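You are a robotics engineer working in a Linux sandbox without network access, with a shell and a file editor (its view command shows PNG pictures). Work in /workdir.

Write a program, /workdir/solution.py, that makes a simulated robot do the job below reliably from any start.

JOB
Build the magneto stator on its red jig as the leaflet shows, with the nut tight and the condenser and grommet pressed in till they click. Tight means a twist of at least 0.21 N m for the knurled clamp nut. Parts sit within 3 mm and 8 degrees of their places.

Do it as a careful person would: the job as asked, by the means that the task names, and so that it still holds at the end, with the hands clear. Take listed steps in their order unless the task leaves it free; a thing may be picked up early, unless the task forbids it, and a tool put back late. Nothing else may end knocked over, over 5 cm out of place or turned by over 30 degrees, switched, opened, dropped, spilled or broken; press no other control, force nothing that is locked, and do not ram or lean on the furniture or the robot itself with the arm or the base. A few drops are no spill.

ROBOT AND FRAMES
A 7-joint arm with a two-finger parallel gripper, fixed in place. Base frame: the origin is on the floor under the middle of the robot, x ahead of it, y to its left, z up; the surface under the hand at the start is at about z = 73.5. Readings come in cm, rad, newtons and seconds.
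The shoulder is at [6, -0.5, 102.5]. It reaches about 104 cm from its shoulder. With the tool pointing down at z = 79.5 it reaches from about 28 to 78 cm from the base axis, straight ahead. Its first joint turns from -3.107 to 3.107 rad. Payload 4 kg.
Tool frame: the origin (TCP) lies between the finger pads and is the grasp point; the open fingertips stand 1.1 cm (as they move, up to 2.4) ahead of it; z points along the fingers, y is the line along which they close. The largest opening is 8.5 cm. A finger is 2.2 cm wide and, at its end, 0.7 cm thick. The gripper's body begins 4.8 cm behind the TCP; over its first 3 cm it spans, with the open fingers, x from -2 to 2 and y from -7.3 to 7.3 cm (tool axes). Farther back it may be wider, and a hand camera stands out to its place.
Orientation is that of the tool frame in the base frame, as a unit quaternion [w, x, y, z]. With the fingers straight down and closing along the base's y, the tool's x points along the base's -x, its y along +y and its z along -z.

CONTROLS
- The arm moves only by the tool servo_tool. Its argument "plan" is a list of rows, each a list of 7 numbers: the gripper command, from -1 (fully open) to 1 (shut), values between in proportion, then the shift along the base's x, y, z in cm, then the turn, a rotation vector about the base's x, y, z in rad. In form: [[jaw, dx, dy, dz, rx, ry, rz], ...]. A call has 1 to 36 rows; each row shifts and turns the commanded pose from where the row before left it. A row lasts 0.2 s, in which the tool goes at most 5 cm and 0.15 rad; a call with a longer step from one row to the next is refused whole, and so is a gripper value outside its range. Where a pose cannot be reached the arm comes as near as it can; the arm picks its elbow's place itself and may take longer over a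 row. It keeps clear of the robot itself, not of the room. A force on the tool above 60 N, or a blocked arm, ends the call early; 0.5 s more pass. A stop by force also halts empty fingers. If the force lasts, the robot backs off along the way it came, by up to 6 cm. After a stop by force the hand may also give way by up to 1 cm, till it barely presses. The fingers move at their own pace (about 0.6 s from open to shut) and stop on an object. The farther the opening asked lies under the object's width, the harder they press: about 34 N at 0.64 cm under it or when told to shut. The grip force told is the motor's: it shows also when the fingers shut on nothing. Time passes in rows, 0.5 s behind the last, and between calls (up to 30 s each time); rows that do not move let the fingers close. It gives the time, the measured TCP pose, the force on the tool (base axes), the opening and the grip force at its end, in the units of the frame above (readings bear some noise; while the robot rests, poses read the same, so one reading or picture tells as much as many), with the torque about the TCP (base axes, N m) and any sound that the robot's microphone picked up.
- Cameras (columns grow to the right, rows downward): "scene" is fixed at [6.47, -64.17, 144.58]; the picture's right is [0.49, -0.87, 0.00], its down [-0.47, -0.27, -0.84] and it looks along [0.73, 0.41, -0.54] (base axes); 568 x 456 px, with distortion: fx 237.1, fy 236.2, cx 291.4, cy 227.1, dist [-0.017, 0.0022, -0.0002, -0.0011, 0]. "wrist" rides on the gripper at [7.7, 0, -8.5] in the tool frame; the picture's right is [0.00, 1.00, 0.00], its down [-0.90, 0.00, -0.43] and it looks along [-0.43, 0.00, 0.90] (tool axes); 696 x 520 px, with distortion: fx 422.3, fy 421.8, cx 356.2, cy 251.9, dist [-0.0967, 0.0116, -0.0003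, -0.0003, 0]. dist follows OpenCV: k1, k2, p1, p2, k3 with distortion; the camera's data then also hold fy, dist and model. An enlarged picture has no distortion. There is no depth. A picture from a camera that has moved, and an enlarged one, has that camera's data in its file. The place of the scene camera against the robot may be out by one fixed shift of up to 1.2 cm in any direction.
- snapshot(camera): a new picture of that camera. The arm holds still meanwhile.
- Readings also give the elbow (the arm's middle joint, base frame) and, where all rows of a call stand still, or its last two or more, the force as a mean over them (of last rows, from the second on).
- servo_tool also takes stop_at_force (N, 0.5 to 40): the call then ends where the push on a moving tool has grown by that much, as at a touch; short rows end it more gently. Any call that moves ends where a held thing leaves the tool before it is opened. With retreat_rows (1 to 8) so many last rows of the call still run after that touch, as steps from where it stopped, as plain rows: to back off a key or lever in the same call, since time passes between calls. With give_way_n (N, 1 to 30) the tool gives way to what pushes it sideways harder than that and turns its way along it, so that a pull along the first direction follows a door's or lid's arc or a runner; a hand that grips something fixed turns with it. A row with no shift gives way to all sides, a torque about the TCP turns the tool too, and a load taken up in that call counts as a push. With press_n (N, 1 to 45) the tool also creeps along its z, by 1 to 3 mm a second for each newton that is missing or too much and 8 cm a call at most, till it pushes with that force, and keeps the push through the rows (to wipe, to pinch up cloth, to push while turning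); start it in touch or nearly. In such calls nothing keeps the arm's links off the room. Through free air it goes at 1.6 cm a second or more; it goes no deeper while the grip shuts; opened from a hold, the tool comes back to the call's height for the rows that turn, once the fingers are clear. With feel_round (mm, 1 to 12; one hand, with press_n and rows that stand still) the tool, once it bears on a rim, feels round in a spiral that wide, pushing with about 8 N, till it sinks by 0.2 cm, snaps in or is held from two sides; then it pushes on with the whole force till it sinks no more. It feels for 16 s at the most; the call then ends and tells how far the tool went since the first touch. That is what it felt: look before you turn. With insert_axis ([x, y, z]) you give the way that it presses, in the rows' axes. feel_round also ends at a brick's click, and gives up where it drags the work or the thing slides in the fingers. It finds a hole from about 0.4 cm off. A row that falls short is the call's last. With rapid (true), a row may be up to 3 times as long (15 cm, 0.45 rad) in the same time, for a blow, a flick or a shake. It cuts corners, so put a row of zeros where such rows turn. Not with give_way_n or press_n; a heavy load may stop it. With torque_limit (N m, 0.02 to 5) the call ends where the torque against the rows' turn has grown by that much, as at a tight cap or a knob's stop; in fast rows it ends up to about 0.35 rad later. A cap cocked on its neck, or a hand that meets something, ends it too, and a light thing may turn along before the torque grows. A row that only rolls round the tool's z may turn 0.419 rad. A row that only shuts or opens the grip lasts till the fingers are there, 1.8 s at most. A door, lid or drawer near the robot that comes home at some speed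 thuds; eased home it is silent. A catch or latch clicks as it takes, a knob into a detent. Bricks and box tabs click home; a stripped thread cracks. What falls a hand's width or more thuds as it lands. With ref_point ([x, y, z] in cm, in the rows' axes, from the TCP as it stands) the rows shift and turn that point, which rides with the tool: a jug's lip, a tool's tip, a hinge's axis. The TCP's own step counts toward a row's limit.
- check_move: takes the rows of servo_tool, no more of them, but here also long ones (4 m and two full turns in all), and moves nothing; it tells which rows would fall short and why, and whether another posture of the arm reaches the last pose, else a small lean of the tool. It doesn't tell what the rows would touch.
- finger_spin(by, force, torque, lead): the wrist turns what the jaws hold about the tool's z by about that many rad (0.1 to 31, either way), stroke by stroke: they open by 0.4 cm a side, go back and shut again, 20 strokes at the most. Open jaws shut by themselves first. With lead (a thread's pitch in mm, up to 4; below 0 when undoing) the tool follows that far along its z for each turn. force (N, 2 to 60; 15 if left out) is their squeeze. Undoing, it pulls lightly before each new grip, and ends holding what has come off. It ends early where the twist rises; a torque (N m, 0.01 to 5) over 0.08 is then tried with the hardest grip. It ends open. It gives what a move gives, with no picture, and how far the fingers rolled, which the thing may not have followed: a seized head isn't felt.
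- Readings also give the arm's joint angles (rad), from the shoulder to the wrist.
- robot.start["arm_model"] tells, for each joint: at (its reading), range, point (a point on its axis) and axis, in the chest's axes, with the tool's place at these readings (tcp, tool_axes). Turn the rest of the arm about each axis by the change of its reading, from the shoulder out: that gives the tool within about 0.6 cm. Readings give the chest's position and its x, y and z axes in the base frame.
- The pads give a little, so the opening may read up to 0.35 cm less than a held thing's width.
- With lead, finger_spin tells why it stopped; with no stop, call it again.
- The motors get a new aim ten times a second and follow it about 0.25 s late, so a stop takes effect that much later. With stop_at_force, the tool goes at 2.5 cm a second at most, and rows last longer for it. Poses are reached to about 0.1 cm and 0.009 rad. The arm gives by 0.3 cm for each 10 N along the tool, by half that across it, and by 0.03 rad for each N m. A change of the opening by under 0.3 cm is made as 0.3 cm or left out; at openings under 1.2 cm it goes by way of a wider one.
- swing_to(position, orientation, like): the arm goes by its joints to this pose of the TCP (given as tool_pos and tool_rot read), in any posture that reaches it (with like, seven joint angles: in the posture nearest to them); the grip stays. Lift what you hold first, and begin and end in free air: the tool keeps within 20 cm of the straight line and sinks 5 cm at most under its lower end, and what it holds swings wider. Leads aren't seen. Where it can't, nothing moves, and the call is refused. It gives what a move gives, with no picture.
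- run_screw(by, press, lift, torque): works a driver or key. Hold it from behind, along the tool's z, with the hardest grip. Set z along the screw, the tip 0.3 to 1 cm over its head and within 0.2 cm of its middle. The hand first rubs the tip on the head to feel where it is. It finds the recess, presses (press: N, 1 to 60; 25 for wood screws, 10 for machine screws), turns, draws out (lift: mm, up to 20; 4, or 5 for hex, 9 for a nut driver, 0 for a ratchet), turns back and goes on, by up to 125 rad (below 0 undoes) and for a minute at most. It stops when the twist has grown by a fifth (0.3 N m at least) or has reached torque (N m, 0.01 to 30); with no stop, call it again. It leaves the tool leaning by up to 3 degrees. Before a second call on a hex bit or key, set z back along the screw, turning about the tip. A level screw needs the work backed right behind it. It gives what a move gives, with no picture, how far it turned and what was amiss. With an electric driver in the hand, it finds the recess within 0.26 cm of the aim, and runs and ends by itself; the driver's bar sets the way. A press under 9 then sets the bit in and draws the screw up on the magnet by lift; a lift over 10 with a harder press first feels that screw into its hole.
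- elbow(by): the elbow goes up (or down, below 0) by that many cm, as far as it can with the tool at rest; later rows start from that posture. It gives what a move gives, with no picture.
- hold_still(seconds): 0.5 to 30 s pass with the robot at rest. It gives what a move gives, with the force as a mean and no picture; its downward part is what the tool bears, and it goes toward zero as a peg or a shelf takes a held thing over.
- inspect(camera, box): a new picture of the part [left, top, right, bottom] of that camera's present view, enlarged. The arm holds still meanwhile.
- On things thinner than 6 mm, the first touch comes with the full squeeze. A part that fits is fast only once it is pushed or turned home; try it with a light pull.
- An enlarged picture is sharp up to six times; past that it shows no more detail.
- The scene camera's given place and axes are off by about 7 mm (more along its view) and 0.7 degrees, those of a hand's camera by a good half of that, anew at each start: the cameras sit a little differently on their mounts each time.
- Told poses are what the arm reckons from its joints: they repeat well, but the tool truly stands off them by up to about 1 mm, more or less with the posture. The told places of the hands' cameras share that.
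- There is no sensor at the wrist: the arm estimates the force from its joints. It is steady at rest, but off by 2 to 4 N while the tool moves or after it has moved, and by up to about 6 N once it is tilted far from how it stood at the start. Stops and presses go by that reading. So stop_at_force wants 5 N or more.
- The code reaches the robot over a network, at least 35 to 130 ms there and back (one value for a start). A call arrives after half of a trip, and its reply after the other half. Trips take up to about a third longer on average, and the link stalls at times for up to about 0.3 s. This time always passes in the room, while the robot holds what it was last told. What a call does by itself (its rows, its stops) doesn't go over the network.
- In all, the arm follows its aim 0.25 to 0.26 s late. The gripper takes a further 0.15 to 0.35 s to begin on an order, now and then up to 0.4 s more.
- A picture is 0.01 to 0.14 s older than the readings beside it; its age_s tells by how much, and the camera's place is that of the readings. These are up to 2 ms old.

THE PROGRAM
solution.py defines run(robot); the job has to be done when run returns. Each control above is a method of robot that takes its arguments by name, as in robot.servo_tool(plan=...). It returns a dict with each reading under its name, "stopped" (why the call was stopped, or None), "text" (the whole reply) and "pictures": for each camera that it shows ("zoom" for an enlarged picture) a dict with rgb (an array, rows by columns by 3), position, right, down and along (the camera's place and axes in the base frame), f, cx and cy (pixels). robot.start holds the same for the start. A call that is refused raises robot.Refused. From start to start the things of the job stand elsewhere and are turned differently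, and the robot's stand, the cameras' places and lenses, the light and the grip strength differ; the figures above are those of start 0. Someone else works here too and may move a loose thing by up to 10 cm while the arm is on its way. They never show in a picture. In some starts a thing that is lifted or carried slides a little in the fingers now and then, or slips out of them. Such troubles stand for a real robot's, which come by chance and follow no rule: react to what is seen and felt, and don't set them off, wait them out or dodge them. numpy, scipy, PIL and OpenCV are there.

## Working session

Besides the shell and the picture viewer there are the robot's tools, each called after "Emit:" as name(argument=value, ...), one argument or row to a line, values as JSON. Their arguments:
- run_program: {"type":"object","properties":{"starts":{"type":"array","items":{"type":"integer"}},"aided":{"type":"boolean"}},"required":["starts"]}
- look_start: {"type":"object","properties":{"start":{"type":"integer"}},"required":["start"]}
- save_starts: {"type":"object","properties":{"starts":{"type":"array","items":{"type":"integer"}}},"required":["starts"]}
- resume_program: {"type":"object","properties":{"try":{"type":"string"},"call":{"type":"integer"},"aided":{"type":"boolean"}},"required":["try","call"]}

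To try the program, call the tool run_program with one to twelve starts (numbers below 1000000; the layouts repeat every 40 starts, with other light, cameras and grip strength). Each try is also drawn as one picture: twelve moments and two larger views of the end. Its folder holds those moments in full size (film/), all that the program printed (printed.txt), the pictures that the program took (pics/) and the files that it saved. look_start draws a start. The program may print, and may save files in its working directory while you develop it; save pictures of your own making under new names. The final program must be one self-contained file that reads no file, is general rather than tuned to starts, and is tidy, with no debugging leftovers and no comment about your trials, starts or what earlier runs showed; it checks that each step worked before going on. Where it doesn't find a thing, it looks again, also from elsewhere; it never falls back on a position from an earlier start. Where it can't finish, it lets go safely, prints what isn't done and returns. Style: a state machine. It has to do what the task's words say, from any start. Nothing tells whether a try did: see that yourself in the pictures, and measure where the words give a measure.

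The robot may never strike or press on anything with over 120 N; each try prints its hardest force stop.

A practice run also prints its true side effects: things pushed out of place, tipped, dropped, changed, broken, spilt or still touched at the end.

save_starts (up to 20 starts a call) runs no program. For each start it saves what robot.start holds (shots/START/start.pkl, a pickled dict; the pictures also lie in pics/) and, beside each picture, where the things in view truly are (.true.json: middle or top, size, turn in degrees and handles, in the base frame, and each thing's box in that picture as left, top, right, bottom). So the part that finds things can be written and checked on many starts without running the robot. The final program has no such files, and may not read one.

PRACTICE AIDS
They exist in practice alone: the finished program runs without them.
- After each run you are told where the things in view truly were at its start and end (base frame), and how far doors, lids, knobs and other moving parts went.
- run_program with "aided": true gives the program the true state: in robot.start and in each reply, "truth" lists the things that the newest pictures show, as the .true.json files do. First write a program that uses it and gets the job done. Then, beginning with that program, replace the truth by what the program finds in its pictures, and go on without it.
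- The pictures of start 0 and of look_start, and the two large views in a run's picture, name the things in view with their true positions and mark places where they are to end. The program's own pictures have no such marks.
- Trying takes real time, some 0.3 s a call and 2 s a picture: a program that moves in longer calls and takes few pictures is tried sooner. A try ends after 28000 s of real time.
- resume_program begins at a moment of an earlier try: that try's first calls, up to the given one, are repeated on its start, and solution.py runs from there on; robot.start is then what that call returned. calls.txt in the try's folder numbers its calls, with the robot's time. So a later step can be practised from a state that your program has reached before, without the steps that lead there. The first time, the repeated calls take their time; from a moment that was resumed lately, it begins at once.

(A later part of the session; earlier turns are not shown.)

```bash
cd /workdir && ls && wc -l src/*.py && ls runs | tail -30 && cat lg.sh ev.sh mk.sh
```

```text
c1.pkl
c1.py
c2.py
c3.py
c4.py
c5.py
c6.py
c7.py
coilstat.py
dev.py
e1.py
ed.py
endv.py
ev.sh
flt.py
fm.py
g1.py
g2.py
gapm.py
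heap1.py
heap2.py
heap3.py
lg.sh
m1.pkl
m1.py
m2.py
m3.py
m4.py
m5.py
m6.py
m7.py
m8.py
mk.sh
mont.py
n1.py
n2.py
n3.py
n4.py
n5.py
n6.py
n7.py
p1.py
p2.py
p3.py
p4.py
pics
probes
prog.py
pv.py
q1.py
q10.py
q11.py
q12.py
q13.py
q14.py
q15.py
q16.py
q17.py
q18.py
q19.py
q2.py
q20.py
q21.py
q22.py
q23.py
q24.py
q25.py
q26.py
q3.py
q4.py
q5.py
q6.py
q7.py
q8.py
q9.py
rp.py
rs.py
runs
scene0.pkl
scene1.pkl
scene10.pkl
scene11.pkl
scene12.pkl
scene13.pkl
scene2.pkl
scene3.pkl
scene4.pkl
scene5.pkl
scene6.pkl
scene7.pkl
scene8.pkl
scene9.pkl
seq.py
shape.py
shots
solution.py
solution_026.py
src
src_015
src_022
src_023
src_025
src_026
src_033
src_035
src_036
src_037
src_039
st.py
start0
t1.py
t2.py
tab.py
v
xlib.py
    22 src/00_head.py
   233 src/10_geo.py
   308 src/20_things.py
   159 src/30_arm.py
   246 src/40_see.py
   579 src/50_find.py
   260 src/60_plan.py
   596 src/70_job.py
  2403 total
035_start88
036_start111
036_start112
036_start113
036_start114
036_start115
036_start116
036_start117
036_start118
036_start119
036_start120
037_start120
037_start121
037_start122
037_start123
037_start124
037_start125
037_start126
037_start127
037_start128
037_start129
039_start128
040_start121
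040_start122
040_start123
040_start124
040_start125
040_start126
040_start127
040_start129
#!/bin/bash
# lg.sh run from to [grep -v pattern]
sed -E 's/ ?\|? ?joints allow a turn[^]]*\]//; s/mean force: [^]]*\]//; s/; the commanded pose now lies.*got//; s/the force on the tool changed by as much as was asked/FORCE/; s/\{.stop_at_force.: ([0-9]+)\}/sf\1/; s/servo_ //; s/  +/ /g' /workdir/runs/$1/log.txt | awk -v a=${2:-0} -v b=${3:-99999} '$1+0>=a && $1+0<=b'
#!/bin/bash
# ev.sh run... : compact state sequence per seat; only lines that differ from the plain sequence
for r in "$@"; do python3 - "$r" <<'P'
import sys,re
r=sys.argv[1]; cur=None; out=[]
ab={'CHOOSE':'c','LOCATE':'l','PICK':'p','CARRY':'y','ALIGN':'a','INSERT':'i','CHECK':'k','PUSH_COIL':'u','TIGHTEN':'t','PRESS':'P','SET_DOWN':'D','LEAVE':'v','REVIEW':'r','SEARCH':'S','SURVEY':'V','MAKE_ROOM':'M','NEXT_SEAT':'','FIND_JIG':'j','CALIBRATE':'b','FINISH':'f','NUDGE':'N','SEARCH_STATOR':'T','DROP':' *'}
for l in open(f'/workdir/runs/{r}/log.txt'):
    m=re.match(r'\s*([\d.]+) ([A-Z_]{4,}) (.*?)\s*p\d+',l)
    if m:
        t,s,k=m.groups()
        if s=='NEXT_SEAT' or cur is None: cur=[float(t),'','']; out.append(cur)
        if s in ab: cur[2]+=ab[s]; cur[1]=cur[1] or (k if s!='NEXT_SEAT' else '')
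        else: cur[2]+='[%s %s]'%(s[:3],' '.join(k.split()[-3:]))
    elif 'since the first touch' in l and '#' in l: cur[2]+='~'
    elif 'heard' in l and '#' in l: cur[2]+='<%s>'%re.search(r'heard: ([\w ,]+)',l).group(1).strip()
    elif 'Error' in l: cur[2]+=l.strip()
plain=('clpyaik','clpyaiuk','clpyaitk','clpyai<snap>k','clpyai<click>k','r','f','jbV','')
print(r,'|',' | '.join('%.0f %s %s'%(t,k[:6],s) for t,k,s in out if s not in plain))
P
done
#!/bin/bash
cd /workdir; cat src/*.py probes/debug.py > solution.py; [ -n "$1" ] && echo "$1" >> solution.py; python3 -m pyflakes solution.py 2>/dev/null; python3 -c "import ast;ast.parse(open('solution.py').read())"
```

```bash
cd /workdir && ls runs/040_start125 && cat runs/040_start125/printed.txt | tail -40
```

```text
calls.txt
film
film.png
fit
log.txt
pics
printed.txt
solution.py
state.pkl
Setback at the nut: test drop.
Setback at the peg: test drop.
Setback at the peg: test drop.
Setback at the peg: the arm did not arrive.
Setback at the peg: the arm did not arrive.
Setback at the peg: the arm did not arrive.
Stopped: too many tries at searching everywhere. Not done: peg, terminal block, pickup, grommet, condenser.
filled 15 sim 2057 real 3384 cpu 356
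```

```bash
cd /workdir && cat src/*.py > solution.py && ./ev.sh 040_start125 040_start127 040_start124 && cat src/70_job.py
```

```text
040_start125 | 199 nut clp *[REC nut test drop]cSclpyDvlpyDvlpyaitk | 592 green  clpyDvlpyaiuk | 812 copper cSVclpyDvlpyaiuk | 1020 peg clp *[REC peg test drop]cSclpyDvlpyai~vlpyai~k | 1216 peg clp *[REC peg test drop]cSclpyDvlpyaivlpyaik | 1348 peg cScScSVcScScSTcSkcSVcScScSTcSkcSVcScScScS[REC did not arrive]cS[REC did not arrive]cSTcSkPkcSVcScScScScS[REC did not arrive]cSTcSkcS[GIV at searching everywhere]
040_start127 | 582 copper clp *[REC coil test drop]cSclpyDvlpyaiuk | 691 copper clp[REC did not arrive]yaiuk | 744 copper clp *[REC coil test drop]cSclpyaiuk | 828 peg clpyDvlpyai~vlpyaik | 950 peg clpMNclp *[REC peg test drop]cSclpyDvlpyaivlpyaik | 1114 peg clpyDvlpyayaivlpyaik | 1235 peg clpyDvlpyaivlpyai~k | 1378 peg clp *[REC peg test drop]cSclpyaivlpyaik | 1589 conden clpyDvlpyDvlpyai<snap>k
040_start124 | 56 back p clpyai~k | 517 green  clp *[REC coil test drop]cSclpyDvlpyaiuk | 664 copper clp *[REC coil test drop]cSclpyDvlpyDvlpy<thud>[REC left the fingers]cSclpyDvlpyaiuk | 948 peg clp *[REC peg test drop]cSclpyaivlpyaik | 1062 peg clp[REC left the fingers]cSclpyDvlpyaivlpyaik | 1190 peg clp *[REC peg test drop]cSTclpyaivlpy<thud>[REC left the fingers]cSTclpyaivlpyaik | 1443 peg clpyaivlpyaik | 1551 peg cScScSVclpyaik | 1677 pickup clpyayDvlpyaik | 1743 gromme clpyDvlpyDvlpyai<snap>k | 1841 conden clpyDvlpyDvlpyai~<snap>k


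# ---------------------------------------------------------------- the job

NUT_TWIST, STROKE = 0.3, 2.5
CLICKERS = GROMMET, CONDENSER
SIDESTEPS = 0.22 * np.array([(0, 0), (0, -1), (1, 0), (-1, 0), (0, 1)])


class GiveUp(Exception):
    """The job can't be finished."""


class Setback(Exception):
    """A step went wrong and has to be tried again."""


def red_patches(view, z):
    """Jig poses for the red patches in a view, with how far each is from the jig's size."""
    r, g, b = np.moveaxis(view.smooth + 4, 2, 0)
    red = ((r > 1.55 * g) & (g < 1.45 * b) & (r > 1.4 * b)).astype(np.uint8)
    count, label = cv2.connectedComponents(cv2.morphologyEx(red, cv2.MORPH_CLOSE, np.ones((5, 5))))
    patches = [np.argwhere(label == k)[:, ::-1] for k in range(1, count)]
    boxes = [cv2.minAreaRect(view.ground(uv, z)[:, :2].astype(np.float32)) for uv in patches if len(uv) > 40]
    return [(norm(np.array(sides) - 12), frame((*middle, z + 1.2), EZ * np.radians(angle)))
            for middle, sides, angle in boxes]


class Job:
    """The state machine: each state is a method that returns the next state."""

    def __init__(self, robot):
        self.arm = Arm(robot)
        self.eyes = Eyes(self.arm)
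        self.rng = np.random.default_rng(0)
        self.bench = self.overview = self.seat = self.target = None
        self.part = self.grip = self.guess = self.lost_at = None
        self.tries, self.shunned, self.cramped, self.trouble = Counter(), [], [], ''
        self.reviewed = False
        self.mishaps = Setback, robot.Refused, ValueError, IndexError, cv2.error

    def run(self):
        state = self.find_jig
        while state:
            try:
                state = state()
            except self.mishaps as setback:
                self.trouble, state = str(setback), self.recover
            except GiveUp as reason:
                self.trouble, state = str(reason), self.give_up

    def attempt(self, what, most):
        """Counts a try for the present seat; returns how many went before it."""
        self.tries[self.seat, what] += 1
        if self.tries[self.seat, what] > most:
            raise GiveUp(f'too many tries at {what}')
        return self.tries[self.seat, what] - 1

    # ------------------------------------------------------------ moving and looking

    def planner(self, target=None):
        return Planner(self.arm, self.bench, target)

    def held(self):
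        return self.grip.part(self.arm.pose)

    def holds(self):
        return self.grip and abs(self.arm.width - self.grip.width + 0.1) < 0.45

    def check_hold(self):
        if self.grip and not self.holds():
            raise Setback('the part has left the fingers')

    def let_go(self, play=0.45):
        self.part, width, self.grip = self.held(), self.grip.width, None
        self.arm.grip(width + 2 * play)

    def go(self, goal):
        """Travels to the goal, clear of everything."""
        load = apply(inv(self.grip.at), self.grip.kind.model.skin[0][::4]) if self.grip else NOTHING
        poses = self.planner().route(goal, load)
        if poses is None:
            raise Setback('no free way')
        if self.arm.follow(poses) and gap(self.arm.pose, goal)[0] > 0.25:
            self.arm.move(goal)
        self.check_hold()
        off, askew = gap(self.arm.pose, goal)
        if self.arm.stopped or off > 0.4 or askew > 0.06:
            raise Setback('the arm did not arrive')

    def rise(self, height):
        self.arm.move(moved(self.arm.aim, EZ * height), step=2.5)

    def withdraw(self):
        """Draws the held part from under the plate or out of its seat, if need be, and lifts it clear."""
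        seat, part = self.target, self.held()
        out = self.bench.way_out(part)
        if out.any():
            self.arm.creep(moved(self.arm.aim, out + 0.3 * unit(out + EZ * norm(out))), 10, 0.3)
        elif seat.engages(part):
            if self.arm.creep(moved(self.arm.aim, -seat.way * (seat.run + 0.5 - seat.short(part))), 25, 0.3):
                self.check_hold()
                return False
        self.arm.move(moved(self.arm.aim, 3 * EZ), step=1.0)
        self.check_hold()
        return True

    def look(self, point, radius, count=2, distance=24, whim=0.0):
        """Views of the point from several sides; whim makes the choice of sides less regular."""
        self.arm.asked, views, planner = OPEN, [], self.planner()
        for _ in range(count):
            options = planner.outlooks(self.eyes, point, distance)
            costs = [cost + whim * self.rng.random() +
                     sum(12 * max(0.5 - norm(way - unit(v.eye - point)), 0) for v in views)
                     for cost, _, way in options]
            goal = next((options[k][1] for k in np.argsort(costs)[:12] if planner.route(options[k][1])), None)
            if goal is not None:
                self.go(goal)
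                views.append(self.eyes.snap(point, radius))
        return views

    def jig_has_shifted(self):
        """Looks whether the jig still stands where it did, and if not, notes its new place."""
        return self.bench.find_shifted_jig(self.look(self.bench.jig.pose[:3, 3], 14, 2, 34), [])

    def refit_grip(self, view):
        """Measures how the held part sits in the fingers, where it may have slid.

        One view tells little along its rays, so there the likeliest shift is taken: hardly any
        for a part that sits firm, and one up or down for a part that has slid.
        """
        view.width, part = self.grip.width, self.grip.part(view.tool)
        model, about = part.kind.model, moved(view.tool, part.middle - view.tool[:3, 3])
        swing = 1 / max(1, model.radius / 2)
        firm = Fit([view], model, part.pose, 0.3, (),
                   trust(part.pose, about, (0.12, 0.04, 0.05), (0.02, 0.06 * swing, 0.02)))
        slid = Fit([view], model, part.pose, 0.9, (),
                   trust(part.pose, about, (0.4, 0.05, 0.4), (0.04, 0.3 * swing, 0.05)))
        fit = slid if slid.support > firm.support + 0.1 else firm
        if fit.support > 0.55:
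            ray, off = unit(part.middle - view.eye), apply(fit.pose, model.middle) - part.middle
            slide = max(norm(cross(off, ray)) - 0.08, 0)
            firmly = ray / np.array([0.06 + slide, 0.06 + slide, 0.035 + 5 * slide]) ** 2
            back = firmly @ off / (firmly @ ray + (4 * model.radius) ** 2)
            self.grip.at = inv(moved(fit.pose, -back * ray)) @ view.tool
        return fit.support > 0.55

    # ------------------------------------------------------------ getting to know the bench

    def find_jig(self):
        n = self.attempt('finding the jig', 9)
        bearing = (0, -0.6, 0.6)[n % 3] + 0.25 * (n // 3)
        point = np.r_[(self.arm.shoulder + apply(rot_z(bearing), (55 - 5 * (n // 3), 0, 0)))[:2], TABLE_TOP]
        self.arm.asked, self.eyes.mount = OPEN, CAMERA
        self.arm.face_front()
        self.arm.move(self.eyes.viewpoint(point, bearing + 0.2, 46, 0.3))
        self.overview = self.eyes.snap()
        patches = [(miss, pose) for miss, pose in red_patches(self.overview, TABLE_TOP + 3)
                   if norm((pose[:3, 3] - self.arm.shoulder)[:2]) < 75]
        miss, self.guess = min(patches, key=lambda patch: patch[0], default=(9, None))
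        return self.calibrate if miss < 3 + n // 3 else self.find_jig

    def calibrate(self):
        jig, arm, eyes, views = self.guess, self.arm, self.eyes, []
        point = jig[:3, 3]
        bearing = np.arctan2(*(point - arm.shoulder)[1::-1])
        for yaw, slant, side in ((0.2, 0.15, -0.24), (0.2, 0.55, 0.24), (1.7, 0.45, 0),
                                 (3.3, 0.15, 0.24), (3.3, 0.4, -0.24)):
            arm.move(eyes.viewpoint(point, bearing + yaw, 25.5, slant, side))
            views.append(eyes.snap(point, 7.5))
        held = trust(jig, jig, 1, (0.01, 0.01, 0.2))
        poses = [Fit(views, JIG, jig @ rot_z(k * PI / 2), 1.5, held=held).pose for k in range(4)]
        jig = max(poses, key=lambda pose: sum(
            np.log(sample(v.smooth, v.pixels(apply(pose @ TRIANGLE, [[[0, 0, 0]]])))[0, 0, 1] + 20) for v in views))
        arm.move(eyes.viewpoint(apply(jig, (-16, 0, TABLE_Z)), bearing + 1.7, 30, 0.1))
        finger_views = []
        for width in (5.0, 2.0):
            arm.grip(width)
            finger_views.append(eyes.snap(apply(arm.pose, (0, 0, 0.5)), 3.0))
        jig = eyes.calibrate(views, finger_views, jig)
        if Fit(views, JIG, jig, 0.05, held=trust(jig, jig, 0.002, 0.0005)).support < 0.75:
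            return self.find_jig
        self.bench = Bench(jig, views)
        return self.survey

    def survey(self):
        """Looks over the whole bench, cell by cell; farther out from the third time on."""
        n, bench, seen = self.attempt('searching the bench', 4), self.bench, []
        xs, ys = ((-15, 1, 17), (27, 9, -9, -27)) if n < 2 else ((-30, -13, 4, 20), range(45, -46, -18))
        for row, y in enumerate(ys):
            for x in xs[::-1 if row % 2 else 1]:
                point = apply(bench.board, (x, y, BOARD_Z))
                seen += [(view, point) for view in self.look(point, 11.5, 1, 36, n + bool(self.seat))]
        if not self.seat:
            bench.find_leaflet([self.overview] + [v for v, point in seen if apply(inv(bench.leaflet), point)[0] > -9])
        bench.loose = []
        for view, point in seen:
            bench.study([view], point, 12.5, afresh=False)
        return self.choose if self.seat else self.next_seat

    # ------------------------------------------------------------ getting a part

    def next_seat(self):
        seats = self.bench.seats
        self.seat = self.target = next((seat for seat in seats if not seat.filled), None)
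        self.shunned, self.cramped, self.lost_at = [], [], None
        if not self.reviewed and self.seat in (None, next((s for s in seats if s.kind is PEG), None)):
            return self.review
        if not self.seat:
            return self.finish
        return self.check if self.seat.tried else self.choose

    def choose(self):
        """Settles on the loose part to fetch next."""
        def merit(part):
            return (min(part.score / part.kind.model.radius ** 2, 5.5) + 0.5 * part.flips +
                    4 * self.bench.aloft(part.middle) - 0.01 * norm(part.middle - self.arm.pose[:3, 3]) -
                    2 * sum(norm(part.middle - place) < 1 for place in self.cramped))

        right = [part for part in self.bench.loose if part.kind is self.seat.kind]
        if self.lost_at is not None or not right:
            return self.search
        self.part = max(right, key=merit)
        return self.locate

    def search(self):
        """Looks for a missing part: round where it was last, among doubtful finds, then everywhere.

        Everywhere means in turn the bench, the stator and the part's own seat.
        """
        self.attempt('finding it', 60)
        bench, point, self.lost_at = self.bench, self.lost_at, None
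        if point is not None:
            point[2] = bench.board[2, 3] + BOARD_Z
            bench.study(self.look(point, 13, 1, 38, 1), point, 14)
            close = bench.seats[0].filled and norm(point - bench.jig.pose[:3, 3]) < 18
            return self.search_stator if close and bench.lacks(self.seat.kind) > 0 else self.choose
        doubtful = [part for part in bench.loose + bench.lumps if part.views < 2 and self.seat.kind in part.rivals]
        if not doubtful:
            n = self.attempt('searching everywhere', 12)
            return (self.survey, self.search_stator if bench.seats[0].filled else self.survey, self.check)[n % 3]
        part = min(doubtful, key=lambda part: part.score / part.kind.model.radius ** 2)
        part.views, radius = 2, part.kind.model.radius + 2
        bench.study_closely(self.look(part.middle, radius + 1.5), part.middle, radius, self.seat.kind)
        return self.choose

    def search_stator(self):
        """Looks on top of the stator, then goes round it, looking under its rim."""
        n, bench = self.attempt('searching the stator', 8), self.bench
        bench.study_stator(self.look(bench.jig.pose[:3, 3] + 2 * EZ, 8, 3, 27, 2 * min(n, 2)))
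        for pole in POLES:
            if bench.lacks(self.seat.kind) > 0:
                point = apply(bench.jig.pose @ pole @ rot_z(n * PI / 6), (RIM, 0, BOARD_Z))
                bench.study(self.look(point + 2 * EZ, 7, 1, 27, min(n, 2)), point, 5, afresh=False)
        return self.choose

    def locate(self):
        """Takes a close look at the chosen part and at what lies round it."""
        n = self.attempt('looking at it', 60)
        kind, point, radius = self.part.kind, self.part.middle, self.part.kind.model.radius + 3
        bench, views = self.bench, self.look(point, radius + 0.5, 2, 22 + radius * 0.6, min(n / 4, 2))
        found = bench.study_stator(views) if bench.aloft(point) else bench.study_closely(views, point, radius - 1, kind)
        found = [part for part in found if part.kind is kind]
        if not found:
            self.lost_at = point
            return self.choose
        self.part = min(found, key=lambda part: norm(part.middle - point))
        return self.pick if norm(self.part.middle - point) < 2 else self.locate

    def pick(self):
        self.attempt('picking it up', 24)
        arm, part = self.arm, self.part
        planner = self.planner(part)
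        choice = planner.pick(part, self.seat if part.kind is self.seat.kind else None, self.shunned)
        if not choice and self.attempt('finding a hold on it', 24) % 2 == 0:
            choice = planner.clutch(part, self.shunned)
        if not choice:
            return self.make_room
        grip, play = choice
        tool = part.pose @ grip.at
        up = -tool[:3, 2] if planner.relief.cellar else unit(EZ - tool[2, 1] * tool[:3, 1])
        self.shunned.append(tool)
        arm.asked = grip.width + 2 * play
        self.go(moved(tool, 3.2 * up))
        view = self.eyes.snap(part.middle, part.kind.model.radius + 0.8)
        held = trust(part.pose, frame(part.middle), (0.08, 0.08, 0.01), (0.004, 0.004, 0.04))
        fit = Fit([view], part.kind.model, part.pose, 0.3, self.bench.standing()[1:], held)
        if fit.seen > 3 * part.kind.model.radius:
            if fit.support < 0.5 or Part(part.kind, fit.pose).miss(part.pose)[0] > 0.35:
                return self.locate
            part.pose = Part(part.kind, fit.pose).like(part.pose)
        tool = part.pose @ grip.at
        arm.move(moved(tool, 2.2 * up))
        arm.creep(tool, 7, 0.3)
        if gap(arm.pose, tool)[0] > 0.25:
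            raise Setback('the fingers met something')
        grip.at = stepped(grip.at, step_between(tool, arm.pose) * (1, 0, 1, 0, 1, 0))
        arm.grip(0)
        if not grip.square and arm.width > 1:
            grip.width = arm.width
        self.grip, self.target = grip, self.seat
        self.bench.loose.remove(part)
        self.check_hold()
        if not self.withdraw():
            return self.insert
        self.shunned.pop()
        return self.carry

    def make_room(self):
        """Turns to a neighbour that is in the fingers' way, if there is one."""
        n, part = self.attempt('making room to grip it', 12), self.part
        self.cramped.append(part.middle)
        near = [other for other in self.bench.loose if other is not part and
                norm(other.middle - part.middle) < other.kind.model.radius + part.kind.model.radius + 1 + n]
        near = [other for other in near if all(norm(other.middle - place) > 1 for place in self.cramped)]
        if not near or part.kind is not self.seat.kind:
            return self.nudge
        self.part = min(near, key=lambda other: norm(other.middle - part.middle) - other.kind.model.radius)
        return self.locate

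    def nudge(self):
        """Drags a part that can't be gripped where it lies out into the open, under the fingertips."""
        arm, part = self.arm, self.part
        plan = self.planner(part).drag(part, self.rng)
        if plan:
            tool, way = plan
            arm.asked = 0
            self.go(moved(tool, 2 * EZ))
            arm.creep(moved(tool, -0.4 * EZ), 5)
            arm.move(moved(arm.aim, way), step=0.25, press_n=6)
            self.rise(4)
            part.pose = moved(part.pose, way / 2)
        return self.choose

    def carry(self):
        """Takes the held part over its seat if it can go in as it is held."""
        self.attempt('carrying it', 24)
        planner, grip = self.planner(), self.grip
        entry = planner.entry([self.seat], grip) or planner.entry(self.bench.stopovers(grip.kind), grip)
        if not entry:
            return self.set_down
        seat, pose = entry
        self.target = seat
        self.go(moved(pose, EZ * (2.6 if seat.kind in COILS else 1.2) - seat.way * (seat.run + 0.3)) @ grip.at)
        return self.align

    def set_down(self):
        """Puts the held part on a free spot, as near to upright as the grip allows."""
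        arm, grip = self.arm, self.grip
        rest = self.planner().rest_pose(grip, self.seat if grip.kind is self.seat.kind else None)
        if not rest:
            raise Setback('no free spot')
        pose, drop = rest
        pose = moved(pose, EZ * drop)
        self.go(moved(pose, 2 * EZ) @ grip.at)
        self.refit_grip(self.eyes.snap(self.held().middle, grip.kind.model.radius + 0.9))
        pose = Part(grip.kind, pose).like(self.held().pose)
        arm.move(moved(pose, 0.7 * EZ) @ grip.at)
        arm.creep(moved(pose, EZ * (0 if drop > 0.2 else -0.4)) @ grip.at, 5, 0.08)
        self.check_hold()
        return self.leave

    def leave(self):
        """Lets go of a part that is to be picked up again."""
        self.let_go()
        self.rise(4)
        self.bench.loose.append(self.part)
        if self.tries[self.seat, 'fitting it']:
            self.jig_has_shifted()
        return self.locate if self.part.kind is self.seat.kind else self.choose

    # ------------------------------------------------------------ building it in

    def align(self):
        """Brings the held part to the mouth of its seat, by views that show them both."""
        arm, bench, seat, grip = self.arm, self.bench, self.target, self.grip
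        for n in range(4):
            view = self.eyes.snap(self.held().middle - EZ * (n == 0), max(grip.kind.model.radius, 3.2) + 0.5)
            if not self.refit_grip(view):
                self.withdraw()
                return self.set_down
            load = [grip.part(view.tool).solid]
            shows = bench.refit([view], seat.carrier, load) or grip.kind.is_wide
            if not shows and bench.find_shifted_jig([self.eyes.snap()], load):
                self.rise(3)
                return self.carry
            pose = seat.like(self.held().pose)
            tool = moved(pose, -seat.way * (seat.run + 0.3)) @ grip.at
            off, askew = gap(arm.aim, tool)
            if n == 0:
                if self.planner().seat_costs(seat, pose, grip.at[None], grip.width, 0, 0.25) == np.inf:
                    self.rise(2)
                    return self.carry if self.attempt('finding room for the fingers', 9) % 2 == 0 else self.set_down
                arm.move(moved(tool, EZ * (arm.aim[2, 3] - tool[2, 3])))
            touched = arm.creep(tool, 7, 0.4)
            self.check_hold()
            if touched:
                raise Setback('the part met something')
            if off < 0.12 and askew < 0.03:
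                break
        return self.insert

    def work_on(self, end):
        """Wiggles a coil that has caught on its pole's tip; failing that, starts afresh a little to each side."""
        arm, seat = self.arm, self.target
        for aside, again in product(SIDESTEPS, (False, True)):
            if not self.holds() or seat.takes(self.held()):
                break
            if aside.any() and not again:
                aim = moved(end, seat.pose[:3, 1:3] @ aside)
                arm.move(moved(aim, -seat.way * (seat.run + 0.2 - seat.spare)), step=0.5)
                if not arm.creep(aim, 7, 0.1):
                    break
            arm.wiggle(seat.way)
            arm.creep(moved(arm.aim, seat.way * ((end - arm.aim)[:3, 3] @ seat.way)), 7, 0.1)

    def enter(self):
        """Slides the held part into its seat, seeking the way in where it catches; False if none is found."""
        arm, seat = self.arm, self.target
        beyond = 0.25 if seat.kind is NUT or not seat.spare else 0
        end = moved(seat.like(self.held().pose), seat.way * (beyond - seat.spare)) @ self.grip.at
        arm.creep(end, 7, 0.1)
        if seat.kind in COILS:
            self.work_on(end)
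        elif self.holds() and not seat.takes(self.held()):
            arm.feel()
            self.check_hold()
            self.refit_grip(self.eyes.snap(self.held().middle, seat.kind.model.radius + 0.9))
        self.check_hold()
        return seat.takes(self.held())

    def insert(self):
        arm, seat = self.arm, self.target
        n, arm.clicked = self.attempt('fitting it' if seat is self.seat else 'standing it in the rack', 9), False
        if not self.enter() and self.withdraw():
            return self.set_down if n % 3 == 2 or seat.kind in COILS else self.carry
        if seat is not self.seat:
            return self.leave
        seat.tried = True
        if seat.kind is NUT:
            return self.tighten
        if seat.kind in CLICKERS:
            self.click_home()
        self.let_go(0.3)
        self.rise(4)
        seat.locked = seat.kind in CLICKERS and arm.clicked
        return self.push_coil if seat.kind in COILS else self.check

    def click_home(self):
        """Presses harder and harder till the part clicks, then eases off."""
        for force in (22, 29, 36, 43):
            if not self.arm.bear_down(force) or self.arm.clicked:
                break
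        self.arm.bear_down(8)

    def push_coil(self):
        """Pushes the coil home with a finger on either side of its pole."""
        arm, seat = self.arm, self.seat
        n = self.attempt('pushing it home', 5)
        yaw, arm.asked = np.arctan2(seat.way[1], seat.way[0]), 1.95
        home = seat.middle - seat.way * 1.85 + EZ * (tip(arm.asked) - 0.25)
        start = self.planner().handiest([upright(home - seat.way * (seat.run - 0.6), yaw + a) for a in (0, PI)])
        self.go(moved(start, 2.5 * EZ))
        if arm.creep(start, 7, 0.5):
            raise Setback('the fingers met something')
        arm.creep(moved(start, seat.way * seat.run), 7 + 3 * n, 0.15)
        arm.move(moved(arm.aim, -seat.way * 0.5))
        self.rise(5)
        return self.check

    def press(self):
        """Pushes the part down into its seat with the fingertips."""
        arm, seat = self.arm, self.seat
        n = self.attempt('pressing it in', 4)
        arm.asked = 0
        top = apply(self.part.pose, seat.kind.model.corners)[:, 2].max() + tip(0)
        tool = self.planner().handiest([upright((*seat.middle[:2], top), yaw) for yaw in np.arange(12) * PI / 6])
        self.go(moved(tool, EZ))
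        arm.clicked = seat.locked
        arm.creep(moved(tool, -0.5 * EZ), 6, 0.12)
        if seat.kind in CLICKERS:
            self.click_home()
        else:
            arm.bear_down(8 + 6 * n)
        self.rise(5)
        seat.locked = seat.kind in CLICKERS and arm.clicked
        return self.check

    def tighten(self):
        """Spins the nut down by strokes about the middle of the wrist's range; makes sure it takes the twist."""
        arm, seat, width = self.arm, self.seat, NUT.pinches[0][1]
        self.attempt('tightening it', 4)
        self.grip, lowest = None, seat.middle[2] - 0.35 + tip(width)
        for n in range(26):
            arm.call('finger_spin', by=STROKE, force=20, torque=NUT_TWIST + 0.05, lead=1.25)
            firm, arm.asked = 'twist' in str(arm.stopped), width + 1.4
            if arm.width < 1:
                break
            yaw = yaw_and_lean(arm.pose)[0] + PI + STROKE / 2 - arm.posture(arm.pose)[3]
            arm.move(upright((*seat.middle[:2], max(lowest, arm.pose[2, 3] - 0.06)), yaw))
            if firm or n > 18:
                arm.grip(0)
                seat.locked = arm.meets_twist(NUT_TWIST)
                arm.grip(width + 1.4)
                if seat.locked:
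                    break
        self.rise(5)
        return self.check

    def leeway(self, seat):
        """How far short of home a part may sit. A coil has to leave room for its peg's head."""
        if seat.kind in COILS and not any(other.filled for other in self.bench.seats if other.kind is PEG):
            return 0.08 + 0.05 * min(self.tries[seat, 'pushing it home'], 3)
        return 0.36 if seat.kind.is_wide else 0.22 + 0.04 * min(self.tries[seat, 'pressing it in'], 2)

    def check(self):
        """Looks whether the part sits in its seat, and if not, what it needs."""
        seat, bench = self.seat, self.bench
        n = self.attempt('checking it', 16)
        for whim in (min(n, 2), 3, 3):
            views = self.look(seat.middle, max(seat.kind.model.radius, 3.5) + 0.5, 2, 24, whim)
            shows = bench.refit(views, seat.carrier, [seat.solid])
            self.part = bench.seated(views, seat)
            if self.part:
                break
            if not shows and self.jig_has_shifted():
                return self.check
        else:
            seat.tried, self.lost_at = False, seat.middle if seat.tried else None
            return self.choose
        short, pushes = seat.short(self.part), self.tries[seat, 'pressing it in']
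        if seat.kind in CLICKERS and not seat.locked and short < 0.1 and pushes > 1:
            print(f'The {seat.kind.name} sits home after the firmest push, though no click was heard.')
            seat.locked = True
        if short < self.leeway(seat) and (seat.locked or seat.kind not in (NUT, *CLICKERS)):
            if seat.kind.is_wide:
                seat.pose = moved(self.part.pose, seat.way * short)
            seat.filled, self.reviewed = True, False
            return self.next_seat
        if seat.kind in COILS:
            return self.push_coil
        if seat.kind not in (PLATE, CORE, WASHER, NUT):
            return self.press
        bench.loose.append(self.part)
        seat.tried = False
        return self.pick

    def review(self):
        """Looks the stator over from all round: what no longer sits right is checked again."""
        n, bench = self.attempt('looking the stator over', 8), self.bench
        views = self.look(bench.jig.pose[:3, 3] + 2 * EZ, 8.5, 3, 27, min(n, 2))
        if not bench.refit(views, bench.seats[1], []) and self.jig_has_shifted():
            return self.review
        bench.refit(views, bench.seats[0], [])
        for seat in bench.seats:
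            if seat.filled and not seat.kind.is_wide and seat.kind is not WASHER:
                part = bench.seated(views, seat)
                seat.filled = bool(part) and seat.short(part) < self.leeway(seat) + 0.03
        self.reviewed = True
        return self.next_seat

    # ------------------------------------------------------------ setbacks and endings

    def recover(self):
        print(f'Setback at the {self.seat.kind.name if self.seat else "bench"}: {self.trouble}.')
        self.attempt(f'getting on after "{self.trouble}"', 10)
        self.attempt('getting on after setbacks', 30)
        if self.holds():
            return self.carry if self.withdraw() else self.insert
        if self.grip:
            self.lost_at, self.grip = self.held().middle, None
            self.seat.tried |= norm((self.lost_at - self.seat.middle)[:2]) < 3
        self.rise(4)
        if not self.seat:
            return self.find_jig if not self.bench else self.next_seat if self.bench.loose else self.survey
        return self.check if self.seat.tried else self.choose

    def give_up(self):
        with suppress(*self.mishaps):
            if self.holds() and self.withdraw():
                self.set_down()
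        with suppress(*self.mishaps):
            if self.holds():
                self.arm.creep(moved(self.arm.aim, -20 * EZ), 5, 0.2)
                self.let_go()
            self.rise(8)
        left = [seat.kind.name for seat in self.bench.seats if not seat.filled] if self.bench else ['everything']
        print(f'Stopped: {self.trouble}. Not done: {", ".join(left) or "the last check"}.')

    def finish(self):
        self.rise(5)
        print('The stator is built.')


def run(robot):
    Job(robot).run()
```

```bash
cd /workdir && cat src/00_head.py src/30_arm.py && cat probes/heaps.py
```

```text
"""Builds the magneto stator on its red jig, in the leaflet's order.

The hand's camera is calibrated on the jig and the fingers. Parts are found by their colours and
edges, matched against solid models. Each one is gripped, set down and gripped anew if it lies the
wrong way, lined up with its seat by sight, put in by feel and looked at before the next is fetched.
The state machine is the class Job at the end of the file.
"""
import math
from collections import Counter
from contextlib import suppress
from functools import cached_property, lru_cache
from itertools import product

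import cv2
import numpy as np
from scipy.ndimage import gaussian_filter
from scipy.spatial.transform import Rotation

PI = np.pi
cv2.setNumThreads(1)




# ---------------------------------------------------------------- the arm

DOWN = rot_y(PI)
MOST_TILT = 1.06
UPPER_ARM, FOREARM, HAND_LENGTH = 42.08, 31.43, 30.95


def upright(pos, yaw, lean=(0, 0, 0)):
    """A tool pose with the fingers down, turned by yaw and then leaned by a rotation vector."""
    return frame(pos, lean) @ rot_z(yaw) @ DOWN


def yaw_and_lean(T):
    lean = turn_between(-EZ, T[:3, 2])
    flat = turned(T, -lean)
    return np.arctan2(-flat[1, 0], -flat[0, 0]), lean


def tilt_of(T):
    return np.arccos(np.clip(-T[2, 2], -1, 1))


class Arm:
    """Moves the tool, and keeps the newest readings and the pose that the motors aim at."""

    def __init__(self, robot):
        self.robot, self.asked, self.clicked = robot, OPEN, False
        joints = np.array(robot.start['arm_model']['point']) + robot.start['chest position']
        self.shoulder = np.r_[joints[0, :2], joints[1, 2]]
        self.read(robot.start)

    def read(self, reply):
        w, x, y, z = reply['tool_rot']
        self.pose = self.aim = frame(reply['tool_pos'], Rotation.from_quat([x, y, z, w]).as_rotvec())
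        self.width = float(reply['grip_width'])
        self.force = np.array(reply['contact_force'], float)
        self.joints = reply['joint angles']
        roll = self.joints[6] + PI
        self.roll = roll + wrap(self.posture(self.pose)[3] - roll)
        self.stopped = reply['stopped']
        heard = reply.get('heard', '')
        self.clicked = (self.clicked or 'snap' in heard or 'click' in heard) and 'pop' not in heard
        return not self.stopped

    def call(self, control, **arguments):
        return self.read(getattr(self.robot, control)(**arguments))

    def posture(self, T):
        """With the elbow up: the wrist's distance, its bend, its twist and its roll (0 to 2 pi)."""
        x, z = T[:3, 0], T[:3, 2]
        to = T[:3, 3] - HAND_LENGTH * z - self.shoulder
        far = math.hypot(*to)
        along = to / far
        side = np.array([-to[1], to[0], 0]) / math.hypot(*to[:2])
        foot = (UPPER_ARM ** 2 - FOREARM ** 2 + far ** 2) / (2 * far)
        fore = (far - foot) * along - math.sqrt(max(UPPER_ARM ** 2 - foot ** 2, 0)) * cross(along, side)
        hinge = cross(fore, z)
        size = math.hypot(*hinge) + 1e-9
        return (far, math.atan2(size, fore @ z), math.acos(side @ hinge / size),
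                math.atan2(-x @ hinge, x @ cross(hinge, z)) % (2 * PI))

    def reaches(self, T):
        far, bend, twist, _ = self.posture(T)
        return 26 < far < 71.7 and 0.1 + 0.25 * twist < bend < 1.95 and twist < 1.8

    def passes(self, T):
        far, bend, twist, _ = self.posture(T)
        return 25 < far < 72.7 and 0.05 + 0.15 * twist < bend < 2.0 and twist < 1.9

    def awkward(self, T):
        """Grows as the pose nears the end of the last joint's range, or a stretched arm or wrist."""
        far, bend, _, roll = self.posture(T)
        return 5 * max(abs(roll - PI) - 2.8, 0) + 0.3 * max(far - 68, 0) + 5 * max(0.6 - bend, 0)

    def roll_to(self, goal, roll):
        """The roll with which to arrive at the goal from this roll, and the effort of it."""
        end = self.posture(goal)[3]
        return min(((abs(e - roll) + 12 * max(abs(e - PI) - 2.95, 0), e)
                    for e in (end - 2 * PI, end, end + 2 * PI)))[::-1]

    def effort(self, goal):
        return self.roll_to(goal, self.roll)[1]

    def between(self, start, roll, goal):
        """The straight way to the goal that the last joint can follow, and the angle turned on it."""
        (yaw0, lean0), (yaw1, lean1) = yaw_and_lean(start), yaw_and_lean(goal)
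        a, b = start[:3, 3], goal[:3, 3]
        bearings = [np.arctan2(*(p - self.shoulder)[1::-1]) for p in (a, b)]
        swing = self.roll_to(goal, roll)[0] - roll + bearings[1] - bearings[0]
        swing += wrap(yaw1 - yaw0 - swing)
        return (lambda s: upright(a + (b - a) * s, yaw0 + swing * s, lean0 + (lean1 - lean0) * s),
                np.hypot(swing, 1.2 * norm(lean1 - lean0)))

    def path(self, goals, state=None, step=4.6):
        """Poses, a row apart, that lead through the goals."""
        (pose, roll), poses = state or (self.aim, self.roll), []
        for goal in goals:
            way, angle = self.between(pose, roll, goal)
            rows = max(gap(pose, goal)[0] / step, angle / 0.13)
            speeds = np.r_[0.5, np.ones(int(np.ceil(rows)) - 1), 0.5] if rows > 0.5 else np.ones(1)
            poses += [way(s) for s in np.cumsum(speeds) / speeds.sum()]
            pose, roll = goal, self.roll_to(goal, roll)[0]
        return poses

    def follow(self, poses, **options):
        """Runs through the poses; False if the move was stopped."""
        jaw = float(np.clip(1 - 2 * self.asked / OPEN, -1, 1))
        for k in range(0, len(poses), 36):
            some = poses[k:k + 36]
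            rows = [[jaw, *np.r_[b[:3, 3] - a[:3, 3], turn_of(b @ inv(a))].round(5).tolist()]
                    for a, b in zip([self.aim, *some], some)]
            if not self.call('servo_tool', plan=rows, **options):
                return False
            off = step_between(some[-1], self.pose)
            if norm(off[:3]) < 0.25 and norm(off[3:]) < 0.03 and 'press_n' not in options:
                self.aim = stepped(some[-1], off * 0.2 * (norm(self.force) < 5))
        return True

    def move(self, *goals, step=4.6, **options):
        return self.follow(self.path(goals, step=step), **options)

    def face_front(self):
        """Swings the arm round if its shoulder faces backward, where the first joint soon runs out."""
        bearing = np.arctan2(*(self.pose[:3, 3] - self.shoulder)[1::-1])
        if abs(self.joints[0] - bearing) > PI / 2:
            x, y, z, w = Rotation.from_matrix(self.pose[:3, :3]).as_quat()
            self.call('swing_to', position=self.pose[:3, 3].tolist(), orientation=[w, x, y, z],
                      like=[bearing, 0.4, 0, 1.4, 0, 1.3, self.posture(self.pose)[3] - PI])

    def creep(self, goal, force=6, step=0.12):
        """Moves slowly; returns whether something was met on the way."""
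        return not self.move(goal, step=step, stop_at_force=force)

    def grip(self, width):
        """Opens or shuts the fingers to that width; 0 squeezes."""
        self.asked = width
        self.follow([self.aim])

    def feel(self):
        """Feels round for the hole that the held part bears beside, and pushes it down into it."""
        self.follow([self.aim] * 2, press_n=10, feel_round=2, insert_axis=[0, 0, -1])

    def wiggle(self, way):
        """Circles twice about a level direction while leaning lightly along it."""
        middle = moved(self.aim, 0.08 * way)
        ring = [moved(middle, 0.16 * (np.cos(a) * cross(EZ, way) + np.sin(a) * EZ)) for a in np.arange(16) * PI / 4]
        self.follow(ring + [middle])

    def bear_down(self, force):
        """Keeps up a push straight down. A loaded arm gives outward, so it is aimed a little inward."""
        way = unit(0.25 * unit((self.shoulder - self.pose[:3, 3]) * (1, 1, 0)) - EZ)
        return self.follow([self.aim] * 4, press_n=force, insert_axis=way.tolist())

    def meets_twist(self, torque):
        """Whether a short, slow turn to the right meets that much torque."""
        self.follow([turned(self.aim, -0.02 * k * EZ) for k in range(1, 19)], torque_limit=torque)
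        return 'torque' in str(self.stopped)
_carry0 = Job.carry
def _carry(self):
    rng = _T.setdefault('rng3', np.random.default_rng(_START + 7))
    if 'heaps' not in _T:
        S = self.bench.seats
        _T['heaps'] = [S[k] for k in rng.choice(np.arange(1, len(S) - 1), 5, replace=False)]
    if self.seat in _T['heaps'] and self.grip.kind is self.seat.kind and self.bench.loose:
        _T['heaps'].remove(self.seat)
        for _ in range(8):
            other = self.bench.loose[rng.integers(len(self.bench.loose))]
            held = self.held()
            top = apply(other.pose, other.kind.model.corners)[:, 2].max()
            low = apply(held.pose, held.kind.model.corners)[:, 2].min()
            goal = moved(self.arm.aim, np.r_[(other.middle - held.middle)[:2] + rng.normal(0, 0.3, 2), top - low + rng.uniform(1.0, 3)])
            load = apply(inv(self.grip.at), self.grip.kind.model.skin[0][::4])
            if self.arm.reaches(goal) and _jig(other.middle)[0] < 12 and self.planner().route(goal, load):
                self.go(goal)
                log('DROP', self.seat.kind.name, 'on', other.kind.name, _jig(self.held().middle), 'p%d' % _T['pic'])
                self.arm.grip(self.grip.width + 1.2); self.rise(4); self.arm.grip(0)
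                raise Setback('test drop')
    return _carry0(self)
_carry.__name__ = 'carry'
Job.carry = _carry
_top0 = Bench.on_top
def _top(self, views, room, heap=()):
    r = _top0(self, views, room, heap)
    if heap: log('   study heap', '; '.join(_desc(p) for p in r))
    return r
Bench.on_top = _top
_CAP = 3200
```

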